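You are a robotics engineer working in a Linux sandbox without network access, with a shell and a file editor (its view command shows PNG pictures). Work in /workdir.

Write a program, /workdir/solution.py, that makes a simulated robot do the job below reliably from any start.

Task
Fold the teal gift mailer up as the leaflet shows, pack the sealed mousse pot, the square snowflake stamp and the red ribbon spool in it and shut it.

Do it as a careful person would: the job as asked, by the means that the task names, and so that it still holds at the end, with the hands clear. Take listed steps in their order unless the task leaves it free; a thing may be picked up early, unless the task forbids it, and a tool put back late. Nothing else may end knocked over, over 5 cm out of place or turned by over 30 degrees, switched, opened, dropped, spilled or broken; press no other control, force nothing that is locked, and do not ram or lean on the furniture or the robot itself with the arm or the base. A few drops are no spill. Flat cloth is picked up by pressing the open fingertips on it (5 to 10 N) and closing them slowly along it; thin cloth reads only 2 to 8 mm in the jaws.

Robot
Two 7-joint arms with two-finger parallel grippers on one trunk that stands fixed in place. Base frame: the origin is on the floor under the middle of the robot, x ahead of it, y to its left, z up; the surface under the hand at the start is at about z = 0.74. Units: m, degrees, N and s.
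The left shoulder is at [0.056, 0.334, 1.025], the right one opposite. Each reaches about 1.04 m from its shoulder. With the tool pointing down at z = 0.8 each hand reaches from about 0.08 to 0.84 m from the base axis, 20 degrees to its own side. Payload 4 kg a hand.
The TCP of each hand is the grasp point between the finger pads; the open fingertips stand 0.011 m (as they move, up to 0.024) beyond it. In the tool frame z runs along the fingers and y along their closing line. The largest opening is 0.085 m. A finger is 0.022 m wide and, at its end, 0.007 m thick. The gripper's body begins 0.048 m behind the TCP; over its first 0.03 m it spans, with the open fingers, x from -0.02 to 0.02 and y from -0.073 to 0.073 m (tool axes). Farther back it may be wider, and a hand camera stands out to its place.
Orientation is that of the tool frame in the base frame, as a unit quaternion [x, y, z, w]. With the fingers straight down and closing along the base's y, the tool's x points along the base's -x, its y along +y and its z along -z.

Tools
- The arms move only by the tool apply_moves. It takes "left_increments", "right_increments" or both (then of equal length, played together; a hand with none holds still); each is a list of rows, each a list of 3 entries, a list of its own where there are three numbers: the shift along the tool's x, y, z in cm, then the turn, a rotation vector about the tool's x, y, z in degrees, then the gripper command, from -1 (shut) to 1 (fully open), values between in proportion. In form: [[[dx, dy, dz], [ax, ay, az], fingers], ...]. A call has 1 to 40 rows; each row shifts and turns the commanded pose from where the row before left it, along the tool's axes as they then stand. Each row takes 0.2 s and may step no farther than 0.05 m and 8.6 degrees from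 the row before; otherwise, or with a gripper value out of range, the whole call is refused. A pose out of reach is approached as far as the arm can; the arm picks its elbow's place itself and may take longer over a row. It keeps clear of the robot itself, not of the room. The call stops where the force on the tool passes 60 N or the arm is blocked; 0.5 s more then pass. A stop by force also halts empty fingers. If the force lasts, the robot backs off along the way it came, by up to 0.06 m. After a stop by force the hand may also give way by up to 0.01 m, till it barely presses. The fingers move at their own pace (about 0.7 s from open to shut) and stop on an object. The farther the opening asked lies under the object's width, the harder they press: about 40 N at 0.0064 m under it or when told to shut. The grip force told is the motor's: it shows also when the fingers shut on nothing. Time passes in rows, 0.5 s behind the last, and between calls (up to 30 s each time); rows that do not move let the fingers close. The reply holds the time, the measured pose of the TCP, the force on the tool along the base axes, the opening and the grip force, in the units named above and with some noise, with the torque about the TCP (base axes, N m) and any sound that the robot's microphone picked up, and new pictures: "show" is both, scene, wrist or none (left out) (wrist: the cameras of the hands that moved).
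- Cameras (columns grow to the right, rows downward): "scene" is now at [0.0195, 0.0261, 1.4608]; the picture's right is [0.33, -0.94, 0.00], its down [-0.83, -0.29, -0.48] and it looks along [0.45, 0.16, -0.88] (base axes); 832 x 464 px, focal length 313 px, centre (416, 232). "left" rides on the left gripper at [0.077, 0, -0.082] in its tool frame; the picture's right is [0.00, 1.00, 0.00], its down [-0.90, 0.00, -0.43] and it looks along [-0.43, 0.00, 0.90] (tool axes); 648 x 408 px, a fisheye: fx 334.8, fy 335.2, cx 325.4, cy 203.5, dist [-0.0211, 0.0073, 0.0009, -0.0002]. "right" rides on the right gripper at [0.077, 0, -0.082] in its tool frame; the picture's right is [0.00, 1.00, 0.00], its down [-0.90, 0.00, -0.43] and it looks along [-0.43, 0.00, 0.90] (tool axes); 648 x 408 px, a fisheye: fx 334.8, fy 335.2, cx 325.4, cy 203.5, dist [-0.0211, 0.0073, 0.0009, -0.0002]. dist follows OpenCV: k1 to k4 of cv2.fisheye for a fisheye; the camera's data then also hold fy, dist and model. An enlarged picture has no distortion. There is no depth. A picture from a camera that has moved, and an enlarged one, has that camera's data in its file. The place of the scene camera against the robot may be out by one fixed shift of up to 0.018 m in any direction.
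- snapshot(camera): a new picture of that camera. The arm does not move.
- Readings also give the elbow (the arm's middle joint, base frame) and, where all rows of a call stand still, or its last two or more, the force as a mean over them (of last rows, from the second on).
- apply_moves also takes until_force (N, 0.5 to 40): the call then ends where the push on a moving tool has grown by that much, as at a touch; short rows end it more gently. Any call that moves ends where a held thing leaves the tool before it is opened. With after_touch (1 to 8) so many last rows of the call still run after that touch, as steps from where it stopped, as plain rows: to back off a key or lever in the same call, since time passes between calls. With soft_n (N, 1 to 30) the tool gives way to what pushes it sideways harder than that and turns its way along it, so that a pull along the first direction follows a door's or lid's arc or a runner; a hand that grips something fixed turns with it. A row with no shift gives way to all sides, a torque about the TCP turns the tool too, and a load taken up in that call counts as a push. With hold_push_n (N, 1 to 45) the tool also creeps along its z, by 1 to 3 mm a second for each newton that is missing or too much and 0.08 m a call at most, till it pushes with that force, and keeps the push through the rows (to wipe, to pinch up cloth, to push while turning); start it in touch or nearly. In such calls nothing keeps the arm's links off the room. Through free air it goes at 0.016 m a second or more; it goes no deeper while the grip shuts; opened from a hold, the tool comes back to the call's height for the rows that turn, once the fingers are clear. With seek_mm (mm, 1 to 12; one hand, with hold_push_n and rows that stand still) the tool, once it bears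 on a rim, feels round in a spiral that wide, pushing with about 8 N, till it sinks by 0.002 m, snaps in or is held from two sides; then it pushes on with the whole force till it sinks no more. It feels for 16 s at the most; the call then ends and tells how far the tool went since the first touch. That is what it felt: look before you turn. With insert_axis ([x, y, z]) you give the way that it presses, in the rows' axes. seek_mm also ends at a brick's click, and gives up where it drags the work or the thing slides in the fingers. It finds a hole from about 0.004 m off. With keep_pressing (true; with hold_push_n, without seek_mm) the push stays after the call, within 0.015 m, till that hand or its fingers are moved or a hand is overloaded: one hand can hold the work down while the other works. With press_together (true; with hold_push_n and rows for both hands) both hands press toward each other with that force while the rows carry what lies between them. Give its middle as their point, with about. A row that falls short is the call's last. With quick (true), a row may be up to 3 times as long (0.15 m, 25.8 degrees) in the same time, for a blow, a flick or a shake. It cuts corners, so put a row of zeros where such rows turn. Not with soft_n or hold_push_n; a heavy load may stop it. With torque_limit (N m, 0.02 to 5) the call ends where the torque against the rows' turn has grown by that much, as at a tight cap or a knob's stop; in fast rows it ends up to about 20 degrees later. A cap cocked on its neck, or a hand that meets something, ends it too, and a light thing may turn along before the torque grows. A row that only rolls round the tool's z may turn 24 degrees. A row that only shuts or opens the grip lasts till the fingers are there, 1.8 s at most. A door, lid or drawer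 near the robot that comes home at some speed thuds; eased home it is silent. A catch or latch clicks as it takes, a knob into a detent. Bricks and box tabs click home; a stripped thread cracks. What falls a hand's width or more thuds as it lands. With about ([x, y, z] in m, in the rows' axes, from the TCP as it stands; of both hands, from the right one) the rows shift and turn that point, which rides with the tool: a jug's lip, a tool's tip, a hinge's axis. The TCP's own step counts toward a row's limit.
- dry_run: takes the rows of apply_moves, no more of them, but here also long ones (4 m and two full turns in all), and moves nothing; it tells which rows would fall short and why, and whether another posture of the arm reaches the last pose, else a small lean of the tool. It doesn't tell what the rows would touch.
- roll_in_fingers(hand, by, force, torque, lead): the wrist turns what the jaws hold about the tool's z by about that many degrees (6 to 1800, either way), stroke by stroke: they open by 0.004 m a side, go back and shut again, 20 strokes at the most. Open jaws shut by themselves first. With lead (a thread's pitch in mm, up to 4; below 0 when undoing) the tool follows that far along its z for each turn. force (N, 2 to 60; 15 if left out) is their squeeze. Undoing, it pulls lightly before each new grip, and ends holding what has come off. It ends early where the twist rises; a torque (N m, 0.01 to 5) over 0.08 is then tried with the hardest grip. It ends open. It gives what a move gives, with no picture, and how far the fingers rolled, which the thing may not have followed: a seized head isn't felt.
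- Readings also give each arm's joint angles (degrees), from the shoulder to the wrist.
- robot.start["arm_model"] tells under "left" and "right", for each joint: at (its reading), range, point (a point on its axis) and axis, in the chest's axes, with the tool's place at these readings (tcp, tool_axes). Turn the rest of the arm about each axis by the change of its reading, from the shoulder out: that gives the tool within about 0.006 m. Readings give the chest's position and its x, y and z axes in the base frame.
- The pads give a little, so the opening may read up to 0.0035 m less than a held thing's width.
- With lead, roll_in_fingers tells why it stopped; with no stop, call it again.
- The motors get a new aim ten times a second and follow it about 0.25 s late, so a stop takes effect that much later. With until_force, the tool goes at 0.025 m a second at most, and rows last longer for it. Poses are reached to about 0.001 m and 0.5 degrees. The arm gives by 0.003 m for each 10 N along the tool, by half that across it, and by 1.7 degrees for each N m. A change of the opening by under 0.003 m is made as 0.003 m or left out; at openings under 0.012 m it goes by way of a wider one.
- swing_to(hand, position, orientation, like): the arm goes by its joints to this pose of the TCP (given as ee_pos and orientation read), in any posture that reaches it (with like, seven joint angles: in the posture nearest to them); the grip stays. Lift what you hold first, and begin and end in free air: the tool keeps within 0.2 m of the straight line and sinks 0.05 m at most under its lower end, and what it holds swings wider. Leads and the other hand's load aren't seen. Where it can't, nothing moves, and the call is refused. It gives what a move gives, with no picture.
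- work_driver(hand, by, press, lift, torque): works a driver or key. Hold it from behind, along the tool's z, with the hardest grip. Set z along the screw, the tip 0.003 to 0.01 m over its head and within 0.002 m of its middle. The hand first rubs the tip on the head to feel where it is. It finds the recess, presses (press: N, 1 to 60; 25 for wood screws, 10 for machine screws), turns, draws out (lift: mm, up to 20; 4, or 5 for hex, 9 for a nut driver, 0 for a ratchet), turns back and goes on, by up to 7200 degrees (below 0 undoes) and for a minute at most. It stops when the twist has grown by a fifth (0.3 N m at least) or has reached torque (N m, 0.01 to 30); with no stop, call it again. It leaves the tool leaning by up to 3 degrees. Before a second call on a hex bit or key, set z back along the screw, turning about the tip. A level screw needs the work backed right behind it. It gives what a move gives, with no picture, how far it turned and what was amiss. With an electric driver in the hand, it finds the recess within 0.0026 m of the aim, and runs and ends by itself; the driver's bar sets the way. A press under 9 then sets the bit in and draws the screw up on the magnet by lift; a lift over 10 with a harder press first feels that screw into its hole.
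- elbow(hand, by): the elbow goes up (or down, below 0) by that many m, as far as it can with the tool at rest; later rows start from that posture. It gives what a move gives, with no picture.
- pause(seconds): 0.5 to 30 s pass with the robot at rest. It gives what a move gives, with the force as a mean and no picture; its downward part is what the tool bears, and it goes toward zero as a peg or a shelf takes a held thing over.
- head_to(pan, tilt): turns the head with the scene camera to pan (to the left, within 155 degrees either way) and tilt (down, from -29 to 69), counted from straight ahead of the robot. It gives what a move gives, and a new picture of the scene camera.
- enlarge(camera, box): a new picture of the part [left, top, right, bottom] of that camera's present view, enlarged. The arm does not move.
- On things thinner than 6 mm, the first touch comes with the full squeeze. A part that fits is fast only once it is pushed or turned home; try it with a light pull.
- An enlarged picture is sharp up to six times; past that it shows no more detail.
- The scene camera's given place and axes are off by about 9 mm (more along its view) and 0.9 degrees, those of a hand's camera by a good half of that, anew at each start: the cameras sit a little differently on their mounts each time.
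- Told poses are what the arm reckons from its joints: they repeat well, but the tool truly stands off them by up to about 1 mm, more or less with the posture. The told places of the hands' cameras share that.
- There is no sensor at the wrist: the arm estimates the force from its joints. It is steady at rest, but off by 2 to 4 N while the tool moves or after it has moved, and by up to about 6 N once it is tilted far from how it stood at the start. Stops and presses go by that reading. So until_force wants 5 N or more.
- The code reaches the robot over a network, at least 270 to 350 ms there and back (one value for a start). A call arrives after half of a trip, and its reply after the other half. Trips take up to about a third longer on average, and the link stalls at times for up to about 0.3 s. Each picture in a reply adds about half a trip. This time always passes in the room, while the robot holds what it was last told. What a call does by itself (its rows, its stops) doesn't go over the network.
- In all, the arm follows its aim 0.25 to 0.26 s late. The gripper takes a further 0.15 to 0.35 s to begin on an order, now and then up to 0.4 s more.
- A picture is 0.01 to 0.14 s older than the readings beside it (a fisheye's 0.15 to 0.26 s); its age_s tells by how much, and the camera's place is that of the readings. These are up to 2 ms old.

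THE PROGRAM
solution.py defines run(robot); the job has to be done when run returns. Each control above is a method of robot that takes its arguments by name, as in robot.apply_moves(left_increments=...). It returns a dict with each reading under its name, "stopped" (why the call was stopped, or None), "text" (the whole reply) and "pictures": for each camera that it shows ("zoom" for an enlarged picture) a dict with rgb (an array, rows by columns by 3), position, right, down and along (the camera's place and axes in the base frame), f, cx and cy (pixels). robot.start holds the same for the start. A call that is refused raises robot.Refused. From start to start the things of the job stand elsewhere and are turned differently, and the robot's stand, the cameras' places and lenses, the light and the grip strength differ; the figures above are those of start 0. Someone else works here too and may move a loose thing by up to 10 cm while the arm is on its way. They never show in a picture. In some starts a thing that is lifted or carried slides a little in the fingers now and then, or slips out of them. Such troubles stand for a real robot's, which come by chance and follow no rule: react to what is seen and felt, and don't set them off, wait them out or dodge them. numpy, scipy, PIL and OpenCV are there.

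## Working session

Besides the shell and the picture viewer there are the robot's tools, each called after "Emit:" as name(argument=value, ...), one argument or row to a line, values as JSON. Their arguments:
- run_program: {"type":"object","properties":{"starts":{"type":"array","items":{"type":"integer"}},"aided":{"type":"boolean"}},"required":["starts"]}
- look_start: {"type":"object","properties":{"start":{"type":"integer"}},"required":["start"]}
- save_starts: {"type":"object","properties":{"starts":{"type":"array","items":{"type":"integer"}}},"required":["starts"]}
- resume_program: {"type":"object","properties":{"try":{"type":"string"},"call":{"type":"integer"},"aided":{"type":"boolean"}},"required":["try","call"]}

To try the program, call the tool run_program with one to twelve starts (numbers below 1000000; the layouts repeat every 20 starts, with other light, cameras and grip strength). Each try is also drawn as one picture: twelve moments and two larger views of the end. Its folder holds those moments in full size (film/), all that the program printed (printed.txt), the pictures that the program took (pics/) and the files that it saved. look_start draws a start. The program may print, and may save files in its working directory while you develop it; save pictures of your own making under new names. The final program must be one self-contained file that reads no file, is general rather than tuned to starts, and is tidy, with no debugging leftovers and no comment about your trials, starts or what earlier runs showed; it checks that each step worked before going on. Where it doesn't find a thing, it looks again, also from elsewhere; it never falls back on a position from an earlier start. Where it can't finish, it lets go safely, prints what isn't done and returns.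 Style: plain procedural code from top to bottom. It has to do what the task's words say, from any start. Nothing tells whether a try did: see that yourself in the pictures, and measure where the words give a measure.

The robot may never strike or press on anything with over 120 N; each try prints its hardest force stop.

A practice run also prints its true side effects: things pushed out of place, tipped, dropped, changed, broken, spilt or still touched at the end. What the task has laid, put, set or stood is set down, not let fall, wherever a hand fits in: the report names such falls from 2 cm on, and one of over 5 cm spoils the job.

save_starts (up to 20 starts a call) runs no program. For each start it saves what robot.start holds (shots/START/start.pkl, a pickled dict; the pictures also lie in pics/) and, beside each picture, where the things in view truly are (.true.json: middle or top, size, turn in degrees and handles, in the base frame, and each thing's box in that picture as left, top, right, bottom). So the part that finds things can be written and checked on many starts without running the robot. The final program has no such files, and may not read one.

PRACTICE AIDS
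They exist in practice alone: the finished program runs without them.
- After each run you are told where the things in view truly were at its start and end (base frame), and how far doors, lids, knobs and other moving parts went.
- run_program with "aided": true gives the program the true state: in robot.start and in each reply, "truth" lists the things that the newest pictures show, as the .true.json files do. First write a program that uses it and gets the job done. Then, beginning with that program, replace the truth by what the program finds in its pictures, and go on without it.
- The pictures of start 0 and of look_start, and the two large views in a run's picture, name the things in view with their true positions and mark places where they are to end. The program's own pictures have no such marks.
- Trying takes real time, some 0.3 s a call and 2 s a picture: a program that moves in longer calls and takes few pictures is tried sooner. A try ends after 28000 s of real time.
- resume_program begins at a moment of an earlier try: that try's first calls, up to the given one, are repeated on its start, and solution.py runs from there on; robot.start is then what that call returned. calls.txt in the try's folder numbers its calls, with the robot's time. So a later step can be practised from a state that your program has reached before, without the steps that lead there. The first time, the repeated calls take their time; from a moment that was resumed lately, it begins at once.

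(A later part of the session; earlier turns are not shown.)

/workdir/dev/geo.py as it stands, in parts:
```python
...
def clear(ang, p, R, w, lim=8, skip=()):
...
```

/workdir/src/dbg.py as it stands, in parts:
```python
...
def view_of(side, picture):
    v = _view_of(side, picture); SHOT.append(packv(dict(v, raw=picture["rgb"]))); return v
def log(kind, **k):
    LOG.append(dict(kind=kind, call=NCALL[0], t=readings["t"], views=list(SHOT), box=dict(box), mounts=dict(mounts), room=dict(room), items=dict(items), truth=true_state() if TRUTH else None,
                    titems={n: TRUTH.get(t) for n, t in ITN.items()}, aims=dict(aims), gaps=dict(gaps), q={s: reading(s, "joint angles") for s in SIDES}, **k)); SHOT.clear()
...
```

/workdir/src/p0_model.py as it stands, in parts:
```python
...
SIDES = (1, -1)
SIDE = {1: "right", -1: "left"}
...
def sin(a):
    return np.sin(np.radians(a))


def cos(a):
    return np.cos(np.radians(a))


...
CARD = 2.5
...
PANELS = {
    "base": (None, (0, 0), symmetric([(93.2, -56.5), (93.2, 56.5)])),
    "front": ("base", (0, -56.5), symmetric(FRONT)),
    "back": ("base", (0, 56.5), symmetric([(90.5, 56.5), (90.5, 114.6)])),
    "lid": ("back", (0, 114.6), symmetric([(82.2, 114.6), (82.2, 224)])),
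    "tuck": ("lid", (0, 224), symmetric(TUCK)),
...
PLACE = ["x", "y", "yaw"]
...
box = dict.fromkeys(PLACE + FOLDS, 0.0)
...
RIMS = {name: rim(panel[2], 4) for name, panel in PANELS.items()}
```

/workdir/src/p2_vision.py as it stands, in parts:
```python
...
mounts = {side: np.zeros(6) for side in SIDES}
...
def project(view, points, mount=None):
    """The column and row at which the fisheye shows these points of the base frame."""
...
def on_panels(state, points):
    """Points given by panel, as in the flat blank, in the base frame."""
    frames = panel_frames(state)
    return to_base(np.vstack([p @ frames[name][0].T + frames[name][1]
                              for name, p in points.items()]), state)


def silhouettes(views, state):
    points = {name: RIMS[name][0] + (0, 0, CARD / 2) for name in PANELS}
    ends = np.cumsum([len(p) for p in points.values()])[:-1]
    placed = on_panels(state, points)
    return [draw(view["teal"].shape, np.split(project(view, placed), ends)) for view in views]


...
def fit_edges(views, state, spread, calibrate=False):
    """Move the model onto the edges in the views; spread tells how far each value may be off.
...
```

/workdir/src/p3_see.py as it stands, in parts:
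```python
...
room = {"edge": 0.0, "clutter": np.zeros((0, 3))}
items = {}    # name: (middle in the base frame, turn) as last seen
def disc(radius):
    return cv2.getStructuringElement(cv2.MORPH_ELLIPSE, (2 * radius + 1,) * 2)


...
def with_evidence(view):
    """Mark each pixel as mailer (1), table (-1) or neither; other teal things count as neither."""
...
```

Emit:
run_program(
  starts=[7],
  aided=true,
)

```text
start 7: the program ran to its end; ended at 640 s after 308 calls; force stops 0; side effects: none; picture: runs/043_start7/film.png
truly, at the start (base frame, m): teal gift mailer middle [0.424, 0.186, 0.741], turned -78.0 degrees; sealed mousse pot middle [0.374, -0.161, 0.752], turned -96.0 degrees; teal gift mailer inside top [0.428, 0.187, 0.743], turned -78.0 degrees; square snowflake stamp middle [0.442, -0.169, 0.752], turned -80.0 degrees; red ribbon spool middle [0.557, -0.13, 0.751], turned -77.0 degrees; teal gift mailer left lid wing middle [0.569, 0.323, 0.741], turned to 0.0 degrees (shut 90.0, open 0.0); teal gift mailer left back ear middle [0.482, 0.316, 0.741], turned to 0.0 degrees (shut 90.0, open 0.0); teal gift mailer lid middle [0.59, 0.222, 0.741], turned to -0.0 degrees (shut 90.0, open 0.0); teal gift mailer back wall middle [0.508, 0.204, 0.741], turned to -0.0 degrees (shut 90.0, open 0.0); teal gift mailer left outer wall middle [0.398, 0.306, 0.741], turned to -0.0 degrees (shut 90.0, open 0.0); teal gift mailer tuck flap middle [0.668, 0.239, 0.741], turned to -0.0 degrees (shut 90.0, open 0.0); teal gift mailer left wall top middle [0.391, 0.337, 0.741], turned to 0.0 degrees (shut 90.0, open 0.0); teal gift mailer left inner wall middle [0.385, 0.368, 0.741], turned to 0.0 degrees (shut 90.0, open 0.0); teal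 gift mailer right lid wing middle [0.612, 0.121, 0.741], turned to 0.0 degrees (shut 90.0, open 0.0); teal gift mailer right back ear middle [0.531, 0.092, 0.741], turned to 0.0 degrees (shut 90.0, open 0.0); teal gift mailer left front ear middle [0.318, 0.28, 0.741], turned to -0.0 degrees (shut 90.0, open 0.0)
truly, at the end (base frame, m): teal gift mailer left wall top middle [0.535, 0.231, 0.8], turned to 82.0 degrees (shut 90.0, open 0.0); teal gift mailer right wall top middle [0.528, 0.051, 0.8], turned to 78.5 degrees (shut 90.0, open 0.0); teal gift mailer left lid wing middle [0.535, 0.223, 0.776], turned to 89.2 degrees (shut 90.0, open 0.0); teal gift mailer left outer wall middle [0.535, 0.235, 0.771], turned to 89.6 degrees (shut 90.0, open 0.0); teal gift mailer right lid wing middle [0.528, 0.059, 0.776], turned to 89.0 degrees (shut 90.0, open 0.0); teal gift mailer left inner wall middle [0.534, 0.228, 0.772], turned to 97.3 degrees (shut 90.0, open 0.0); teal gift mailer right outer wall middle [0.527, 0.048, 0.771], turned to 89.6 degrees (shut 90.0, open 0.0); teal gift mailer right inner wall middle [0.528, 0.055, 0.772], turned to 100.7 degrees (shut 90.0, open 0.0); teal gift mailer lid middle [0.531, 0.141, 0.797], turned to 91.2 degrees (shut 90.0, open 0.0); teal gift mailer back wall middle [0.587, 0.139, 0.771], turned to 91.2 degrees (shut 90.0, open 0.0); teal gift mailer front wall middle [0.474, 0.143, 0.77], turned to 89.2 degrees (shut 90.0, open 0.0); mailer leaflet middle [0.883, 0.141, 0.873], turned -92.0 degrees; snowflake t-shirt middle [0.633, 0.63, 0.772], its own corners (two of the hem, then the upper outer ends) [[0.554, 0.625, 0.741], [0.626, 0.633, 0.741], [0.682, 0.531, 0.741], [0.578, 0.706, 0.741]], the middle of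 its top edge [0.717, 0.607, 0.745], 20% lying open
truly, parts that move: teal gift mailer left lid wing turns from 90 (shut) to 0 (open) degrees: 0 at the start, 0 to 154.3 on the way, 89.2 at the end; teal gift mailer left back ear turns from 90 (shut) to 0 (open) degrees: 0 at the start, -1 to 156.2 on the way, 89.5 at the end; teal gift mailer lid turns from 90 (shut) to 0 (open) degrees: -0 at the start, -4.5 to 91.2 on the way, 91.2 at the end; teal gift mailer back wall turns from 90 (shut) to 0 (open) degrees: -0 at the start, -0 to 91.9 on the way, 91.2 at the end; teal gift mailer left outer wall turns from 90 (shut) to 0 (open) degrees: -0 at the start, -0 to 90.5 on the way, 89.6 at the end; teal gift mailer tuck flap turns from 90 (shut) to 0 (open) degrees: -0 at the start, -0 to 135.2 on the way, 88.3 at the end; teal gift mailer left wall top turns from 90 (shut) to 0 (open) degrees: 0 at the start, 0 to 99.2 on the way, 82 at the end; teal gift mailer left inner wall turns from 90 (shut) to 0 (open) degrees: 0 at the start, 0 to 109.2 on the way, 97.3 at the end
[8 t8] blank 1.00 x=424 y=186 yaw=-78 err[-2.6 0.5 0.1] 
edge 260.0 goal 455.0 150 {'mouss': array([ 370.6, -163.8]), 'snowf': array([ 449.6, -170.6]), 'ribbo': array([ 559. , -130.7])}
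[17 t26] blank 0.99 x=448 y=157 yaw=-86 err[-1.6 0.7 0.2] 
[26 t42] blank 1.00 x=457 y=152 yaw=-89 err[-2.1 1.1 -0.1] 
[29 t45] calibrate   err[-1.8 0.5 -0.2] 
calibrated  err[-0.3 -1.3 -0.1]  [-0.1 -0.2 -0.  -2.1  2.7 -6.1] [-0.2  0.4  0.4 -0.2 -0.9 -0.9]
[55 t109] raise_front   err[-0.2 -1.2 -0.3] 
[75 t165] raise_back  x=454 y=150 yaw=-87 err[-0.0 -1.2 0.1] 
[85 t184] shift_box  x=522 y=148 yaw=-90 err[-0.9 -0.4 -0.5] 
[101 t226] fold_ears  Rbe=89 Rfe=88 err[-1.1 -0.0 -0.4] 
[117 t269] fold_ears  yaw=-92 Lbe=91 Lfe=94 err[-0.3 -0.5 0.1] Lbe+10 Lfe+11
[130 t296] stand_walls  x=524 Rw=6 err[-0.4 -0.2 -0.1] 
  !stop 142 stopped in row 5 (right hand): the held thing left the tool; the commanded pose is now the
   159 heard: click, click
[164 t356] fold_side  x=529 Ri=101 Rt=78 Ro=90 err[-0.6 -1.3 -0.2] Ri-92 Rt-30
  !stop 178 stopped in row 8 (left hand): the held thing left the tool; the commanded pose is now the 
   187 heard: click, click
  !stop 188 stopped in row 1 (left hand): the held thing left the tool; the commanded pose is now the 
[194 t413] fold_side  Lbe=90 Lo=90 Lt=82 Li=97 err[-0.2 -1.0 -0.1] Lt+17 Li-10
   mouss [10.3  0. ]  (array([ 311.9, -147.4,   12. ]), 0)
   mouss [9.8 1.1]  (array([-1.3, 25.3, 16. ]), 0)
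[211 t440] pack   err[0.3 -0.3 -0.1] 
   snowf [0.7 0.3] 3.0 (array([318.3, -79.3,  12. ]), 0)
   snowf [5.1 1.4] 3.0 (array([-49.3, -15.8,  15. ]), 0)
[228 t468] pack   err[0.1 -1.2 -0.2] 
   ribbo [ 2.2 -0.6]  (array([276.6,  34.8,  11. ]), 0)
   ribbo [ 5.5 -1.9]  (array([ 45.7, -15.6,  14. ]), 0)
[245 t494] pack   err[-0.1 -0.8 -0.2] 
[258 t527] fold_tuck  y=141 T=80 err[-0.2 -1.3 -0.0] 
[274 t564] fold_wing  Rw=86 err[-0.7 -1.1 -0.2] 
[288 t597] fold_wing  x=531 Lw=89 err[-0.4 -1.1 -0.1] 
[308 t639] shut_lid  Rw=89 Lfe=90 err[-0.6 -0.7 -0.0]
```

View /workdir/runs/043_start7/film.png

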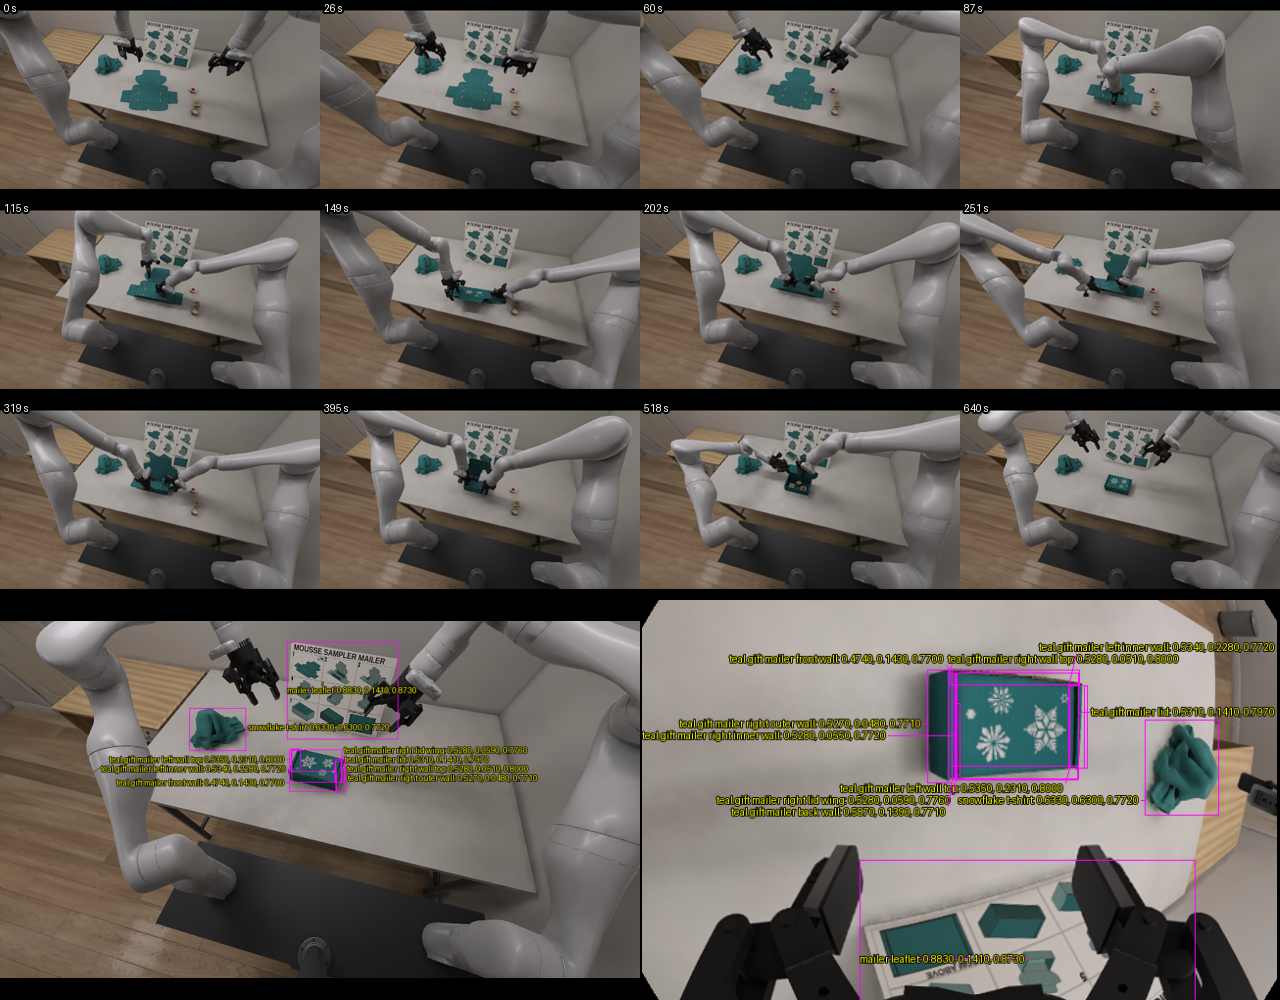

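```bash
cd /workdir; ls runs/043_start7 runs/043_start7/pics | head -40
```

```text
runs/043_start7:
calls.txt
film
film.png
log.pkl
pics
printed.txt
solution.py

runs/043_start7/pics:
000_left.json
000_left.png
000_right.json
000_right.png
000_scene.json
000_scene.png
005_right.json
005_right.png
006_left.json
006_left.png
008_right.json
008_right.png
009_left.json
009_left.png
020_right.json
020_right.png
021_left.json
021_left.png
031_right.json
031_right.png
032_left.json
032_left.png
035_right.json
035_right.png
036_left.json
036_left.png
038_right.json
038_right.png
041_right.json
041_right.png
```

```bash
cd /workdir/src; cat > off.py <<'E'
"""offline helpers: from off import *"""
import pickle, glob, sys, time
for _f in sorted(glob.glob("/workdir/src/p[0-7]_*.py")): exec(compile(open(_f).read(), _f, "exec"))
np.set_printoptions(precision=1, suppress=True, linewidth=200)
def load(n): return pickle.load(open(glob.glob(f"/workdir/runs/{n:03d}_*/log.pkl")[0], "rb"))
def restore(e, prior=True):
    box.update(e.get("prior", e["box"]) if prior else e["box"]); mounts.update(e["mounts"]); room.update(e["room"]); items.clear(); items.update(e["items"])
    return [with_evidence(view_of(v["side"], dict(v, rgb=cv2.imdecode(v["raw"], 1)))) for v in e["views"]]
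def overlay(v, states=(), gain=1.3):
    im = np.clip(255 * (v["rgb"] / 255 * gain) ** 0.7, 0, 255).astype(np.uint8)[:, :, ::-1].copy()
    for s, col in zip(states, ((0, 0, 255), (0, 255, 255))):
        for n in PANELS:
            p = project(v, on_panels(s, {n: RIMS[n][0] + (0, 0, CARD / 2)})); cv2.polylines(im, [np.round(p * 8).astype(np.int32)], True, col, 1, cv2.LINE_AA, 3)
    return im
def sheet(ims, cols, name, scale=1):
    ims = [cv2.resize(i, None, fx=scale, fy=scale, interpolation=cv2.INTER_AREA if scale < 1 else cv2.INTER_CUBIC) for i in ims]
    ims += [np.zeros_like(ims[0])] * (-len(ims) % cols)
    cv2.imwrite(name, np.vstack([np.hstack(ims[i:i + cols]) for i in range(0, len(ims), cols)]))
E
python3 - <<'E'
from off import *
L=load(43)
ims=[]
for e in L:
    if e['kind']=='look' and e['call'] in (101,117,164,194,258,288):
        vs=restore(e)
        ims+=[overlay(v)[:330,100:548] for v in vs[-2:]]
sheet(ims,4,'/tmp/a.png',0.9)
E
```

```text
(no output)
```

View /tmp/a.png

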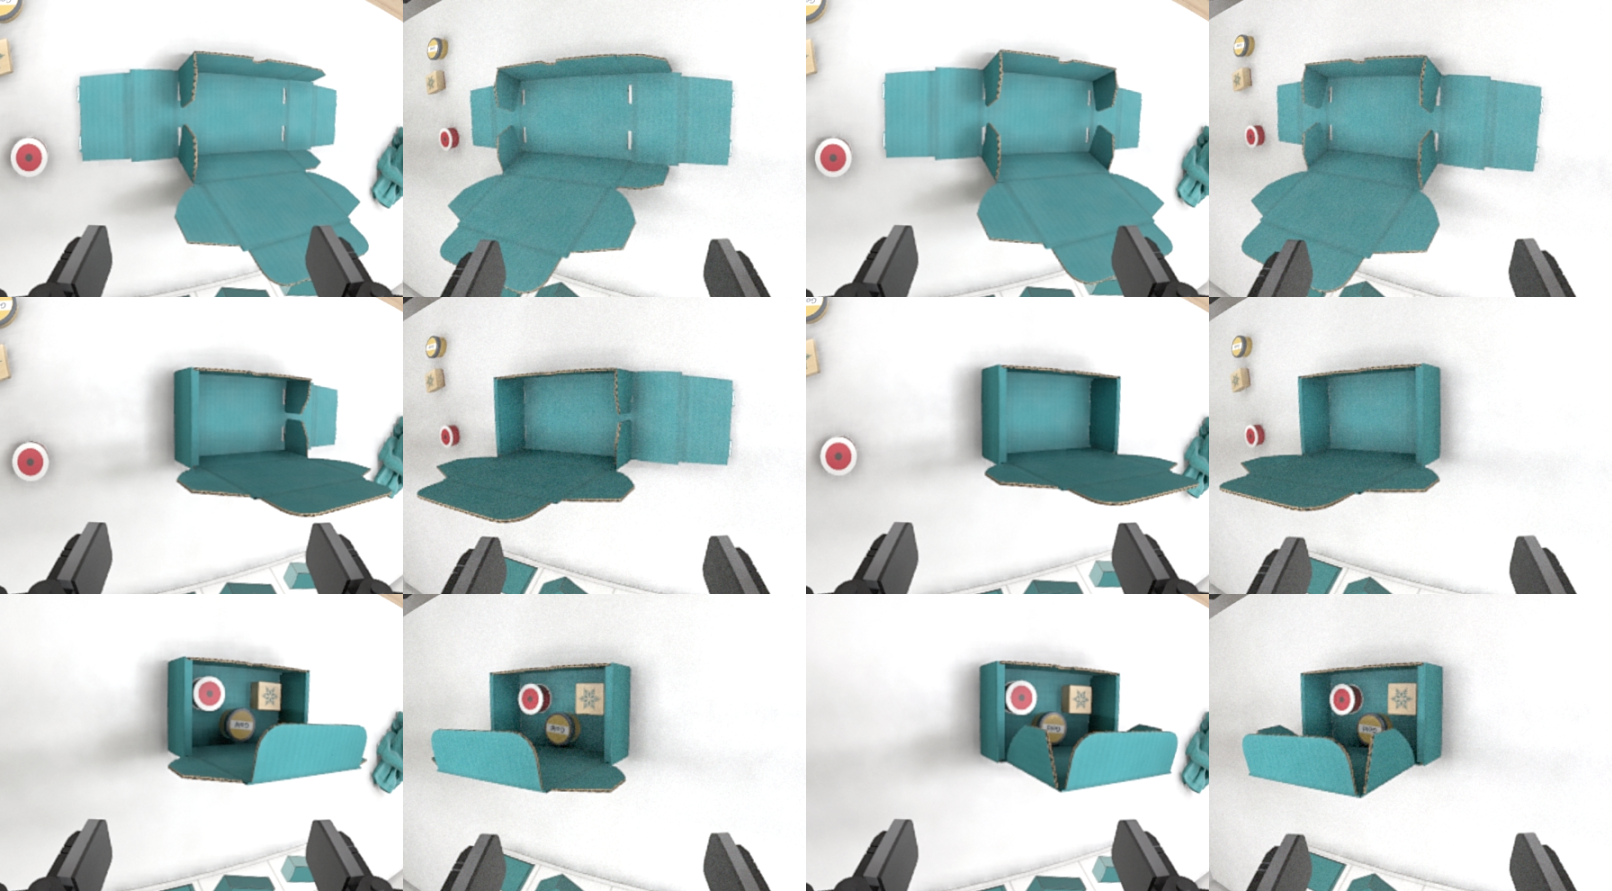

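```bash
cd /workdir/src; python3 - <<'E'
from off import *
L=load(43)
ims=[]
for e in L:
    if e['kind']=='item':
        v=restore(e)[-1]
        t=e['titems'][e['name']]; print(e['name'],t)
        c=project(v,np.array(t['centre'])*1000).round().astype(int)
        im=np.clip(v['rgb'],0,255).astype(np.uint8)[:,:,::-1].copy()
        cv2.circle(im,tuple(c),1,(0,255,0),-1)
        ims.append(im)
sheet(ims,3,'/tmp/a.png',0.85)
E
```

```text
mousse pot {'name': 'sealed mousse pot', 'centre': [0.374, -0.161, 0.752], 'size': [0.046, 0.046, 0.025], 'yaw': -96.0, 'tilt': 0, 'foot_top_z': [0.74, 0.765], 'at': 416.9}
mousse pot {'name': 'sealed mousse pot', 'centre': [0.554, 0.148, 0.756], 'size': [0.046, 0.046, 0.025], 'yaw': -97.0, 'tilt': 0, 'foot_top_z': [0.743, 0.768], 'at': 435.6}
snowflake stamp {'name': 'square snowflake stamp', 'centre': [0.442, -0.169, 0.752], 'size': [0.04, 0.04, 0.024], 'yaw': -80.0, 'tilt': 0, 'foot_top_z': [0.74, 0.764], 'at': 444.5}
snowflake stamp {'name': 'square snowflake stamp', 'centre': [0.514, 0.197, 0.755], 'size': [0.04, 0.04, 0.024], 'yaw': -92.0, 'tilt': 0, 'foot_top_z': [0.743, 0.767], 'at': 463.5}
ribbon spool {'name': 'red ribbon spool', 'centre': [0.557, -0.13, 0.751], 'size': [0.044, 0.044, 0.023], 'yaw': -77.0, 'tilt': 0, 'foot_top_z': [0.74, 0.763], 'at': 472.2}
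ribbon spool {'name': 'red ribbon spool', 'centre': [0.512, 0.102, 0.754], 'size': [0.044, 0.044, 0.023], 'yaw': -76.0, 'tilt': 0, 'foot_top_z': [0.743, 0.766], 'at': 490.0}
```

View /tmp/a.png

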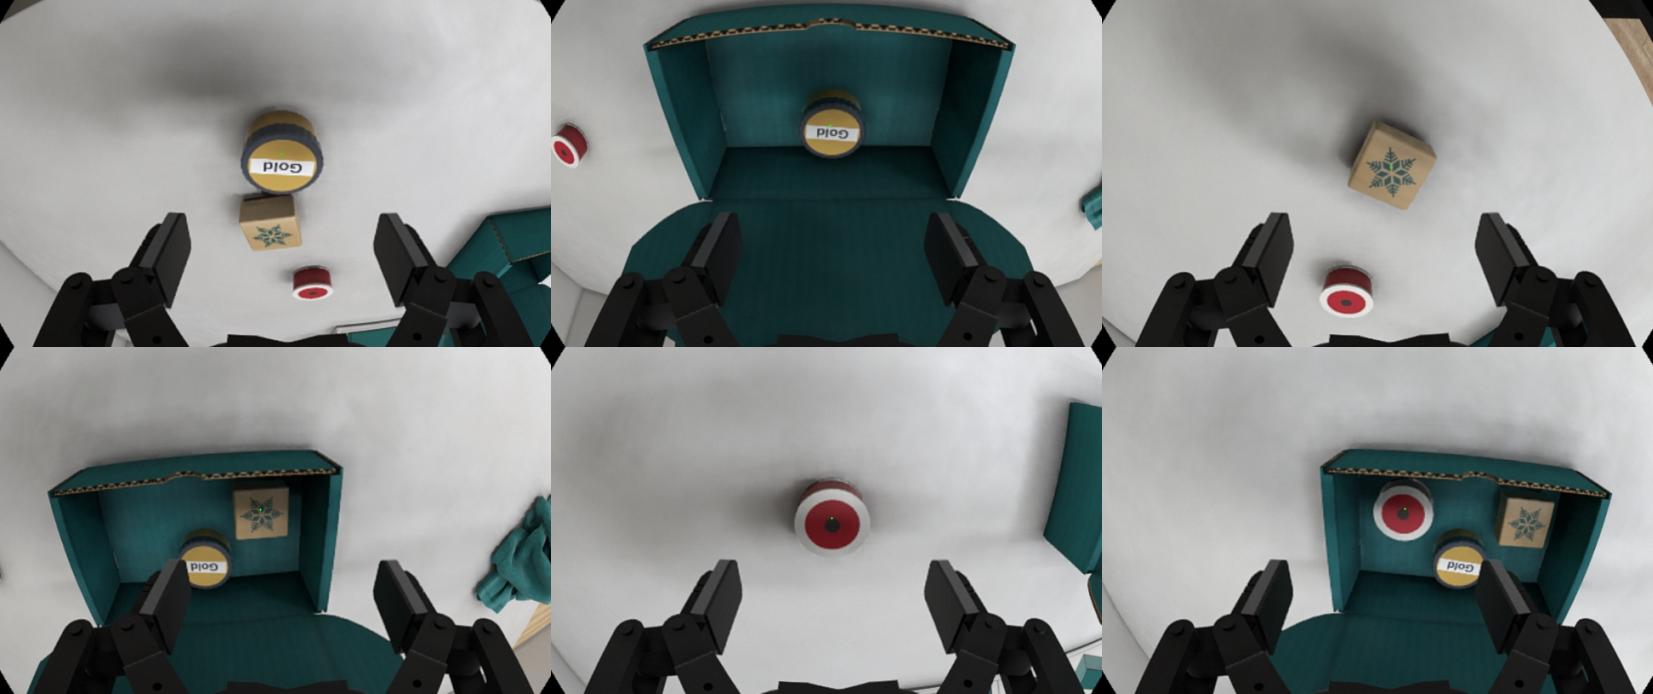

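```bash
cd /workdir/src; cat > t_app.py <<'E'
from off import *
def mism(views, state, r=10):
    wrong = known = 0
    for view, shape in zip(views, silhouettes(views, state)):
        wrong += np.sum(view["table"] & (cv2.erode(shape, disc(r)) > 0))
        wrong += np.sum(view["teal"] & (cv2.dilate(shape, disc(r)) == 0))
        known += np.sum(view["teal"] | (shape > 0))
    return wrong / max(known, 1)
for n in sys.argv[1:]:
  ims=[]
  for e in load(int(n)):
    if e['kind']=='approach':
        vs=restore(e)[-2:]
        out=[]
        for d in (10,20,40):
            out.append(min(mism(vs,dict(box,x=box['x']+d*cos(a),y=box['y']+d*sin(a))) for a in range(0,360,45)))
        s,q=fit_edges(vs,box,{"x":10,"y":10,"yaw":4})
        print(e['stage'],round(mism(vs,box),3),np.round(np.array(out)*1000),'fit',round(q,2),np.array([s[k]-box[k] for k in PLACE]))
        ims+=[overlay(v,[box]) for v in vs]
  sheet(ims,6,'/tmp/a.png',0.45)
E
python3 t_app.py 43
```

```text
raise_front 0.018 [19. 25. 39.] fit 0.87 [ 0.   0.4 -0. ]
raise_back 0.021 [ 9. 44. 77.] fit 0.87 [ 1.2 -1.8  0.8]
shift_box 0.01 [10. 20. 36.] fit 0.39 [ 4.4  2.8 -1.3]
fold_ears 0.006 [ 13.  39. 102.] fit 0.57 [ 2.3 -0.2 -0.3]
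fold_ears 0.065 [ 61.  85. 141.] fit 0.4 [-0.2 -0.9 -0.5]
stand_walls 0.027 [ 15.  37. 113.] fit 0.48 [ 0.6 -1.9 -0.4]
fold_side 0.018 [ 20.  53. 115.] fit 0.65 [-0.4  0.6 -0.6]
fold_side 0.01 [11. 33. 90.] fit 0.63 [ 1.2 -0.3  0. ]
fold_tuck 0.075 [ 75. 127. 232.] fit 0.59 [ 1.  -0.5  0. ]
fold_wing 0.05 [ 53.  87. 143.] fit 0.77 [-1.4 -0.3  0.3]
fold_wing 0.051 [ 50. 101. 157.] fit 0.65 [ 0.3 -0.9 -0.4]
shut_lid 0.049 [ 57.  90. 170.] fit 0.64 [-0.4  1.   0.4]
```

View /tmp/a.png

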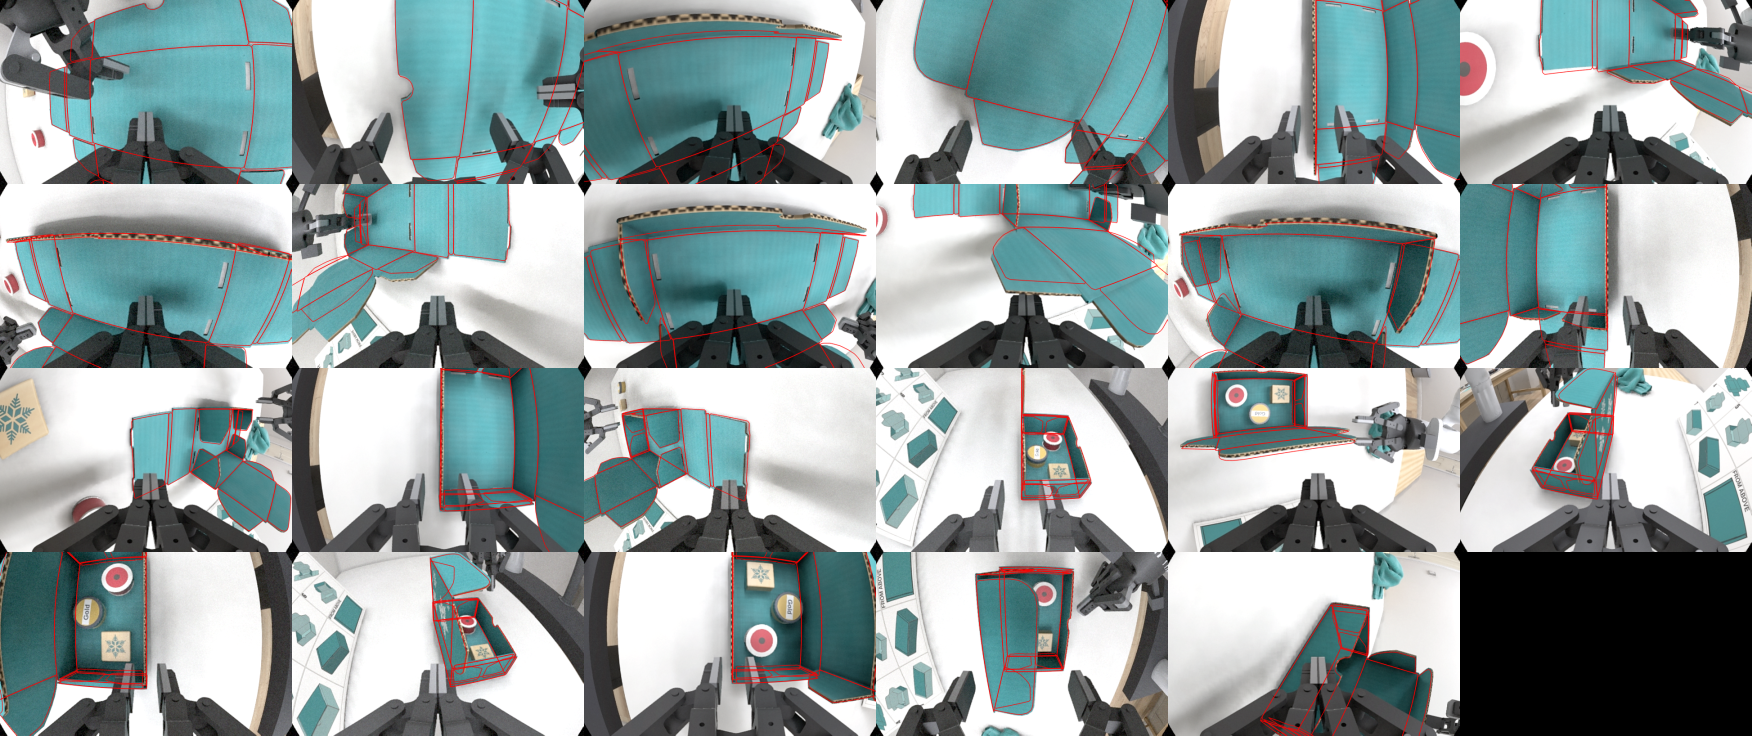

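```bash
cd /workdir/src; python3 - <<'E'
from off import *
sys.path.insert(0,'/workdir/dev'); import kin
for e in load(43):
    if e['kind'] in('look',):
        print(e['call'],e['stage'][:11].ljust(11),*[f"{e['q'][s].round().astype(int)} el{(kin.fk(SIDE[s],e['q'][s],True)[2][3]*1000).round().astype(int)}" for s in SIDES])
E
sed -n 1,3p ../runs/043_start7/calls.txt | cut -c1-300
```

```text
29 calibrate   [-12  49 -70  72  21  76 135] el[ 365 -404 1305] [-49  46 -68  78  15  87 166] el[ 247  560 1324]
55 raise_front [-14  54 -79  72  29  78 130] el[ 384 -420 1278] [-49  47 -72  77  18  87 164] el[ 251  567 1316]
75 raise_back  [-12  54 -79  70  30  80 131] el[ 388 -411 1276] [-50  46 -70  78  16  86 164] el[ 248  564 1320]
85 shift_box   [ -8  57 -75  58  31  85 135] el[ 405 -389 1258] [-39  52 -66  61  20  94 166] el[ 312  543 1286]
101 fold_ears   [ -8  56 -72  57  28  84 137] el[ 402 -387 1263] [-38  53 -66  60  20  95 166] el[ 315  541 1285]
117 fold_ears   [ -8  56 -72  57  28  84 137] el[ 402 -387 1263] [-40  59 -81  61  31  98 158] el[ 327  567 1248]
130 stand_walls [ -9  54 -70  61  26  81 135] el[ 392 -392 1276] [-38  60 -80  57  32 100 161] el[ 339  557 1244]
164 fold_side   [ -7  52 -63  60  19  80 139] el[ 382 -381 1291] [-38  58 -79  58  31  99 161] el[ 334  556 1251]
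194 fold_side   [ -8  53 -64  58  21  82 140] el[ 387 -382 1285] [-37  58 -76  56  30 100 163] el[ 339  550 1251]
211 pack        [ -7  53 -65  58  21  82 139] el[ 389 -382 1282] [-37  58 -76  57  29  99 162] el[ 336  552 1252]
228 pack        [ -7  54 -67  57  23  83 138] el[ 393 -381 1277] [-37  58 -76  57  29  99 162] el[ 336  552 1252]
245 pack        [ -8  54 -68  58  24  82 138] el[ 394 -385 1276] [-37  58 -76  56  29 100 162] el[ 338  550 1252]
258 fold_tuck   [ -8  55 -70  58  25  82 137] el[ 396 -388 1272] [-37  58 -77  56  30 100 162] el[ 338  551 1251]
274 fold_wing   [ -9  55 -70  59  26  82 136] el[ 394 -394 1273] [-36  58 -76  57  30  99 162] el[ 339  548 1252]
288 fold_wing   [ -9  55 -69  58  25  83 137] el[ 395 -391 1272] [-37  60 -79  56  32 100 161] el[ 343  553 1242]
308 shut_lid    [-10  57 -76  59  32  84 133] el[ 403 -402 1258] [-36  65 -90  55  41 104 156] el[ 358  562 1211]
1 1.7 s swing_to
2 3.6 s swing_to
3 5.2 s apply_moves
```

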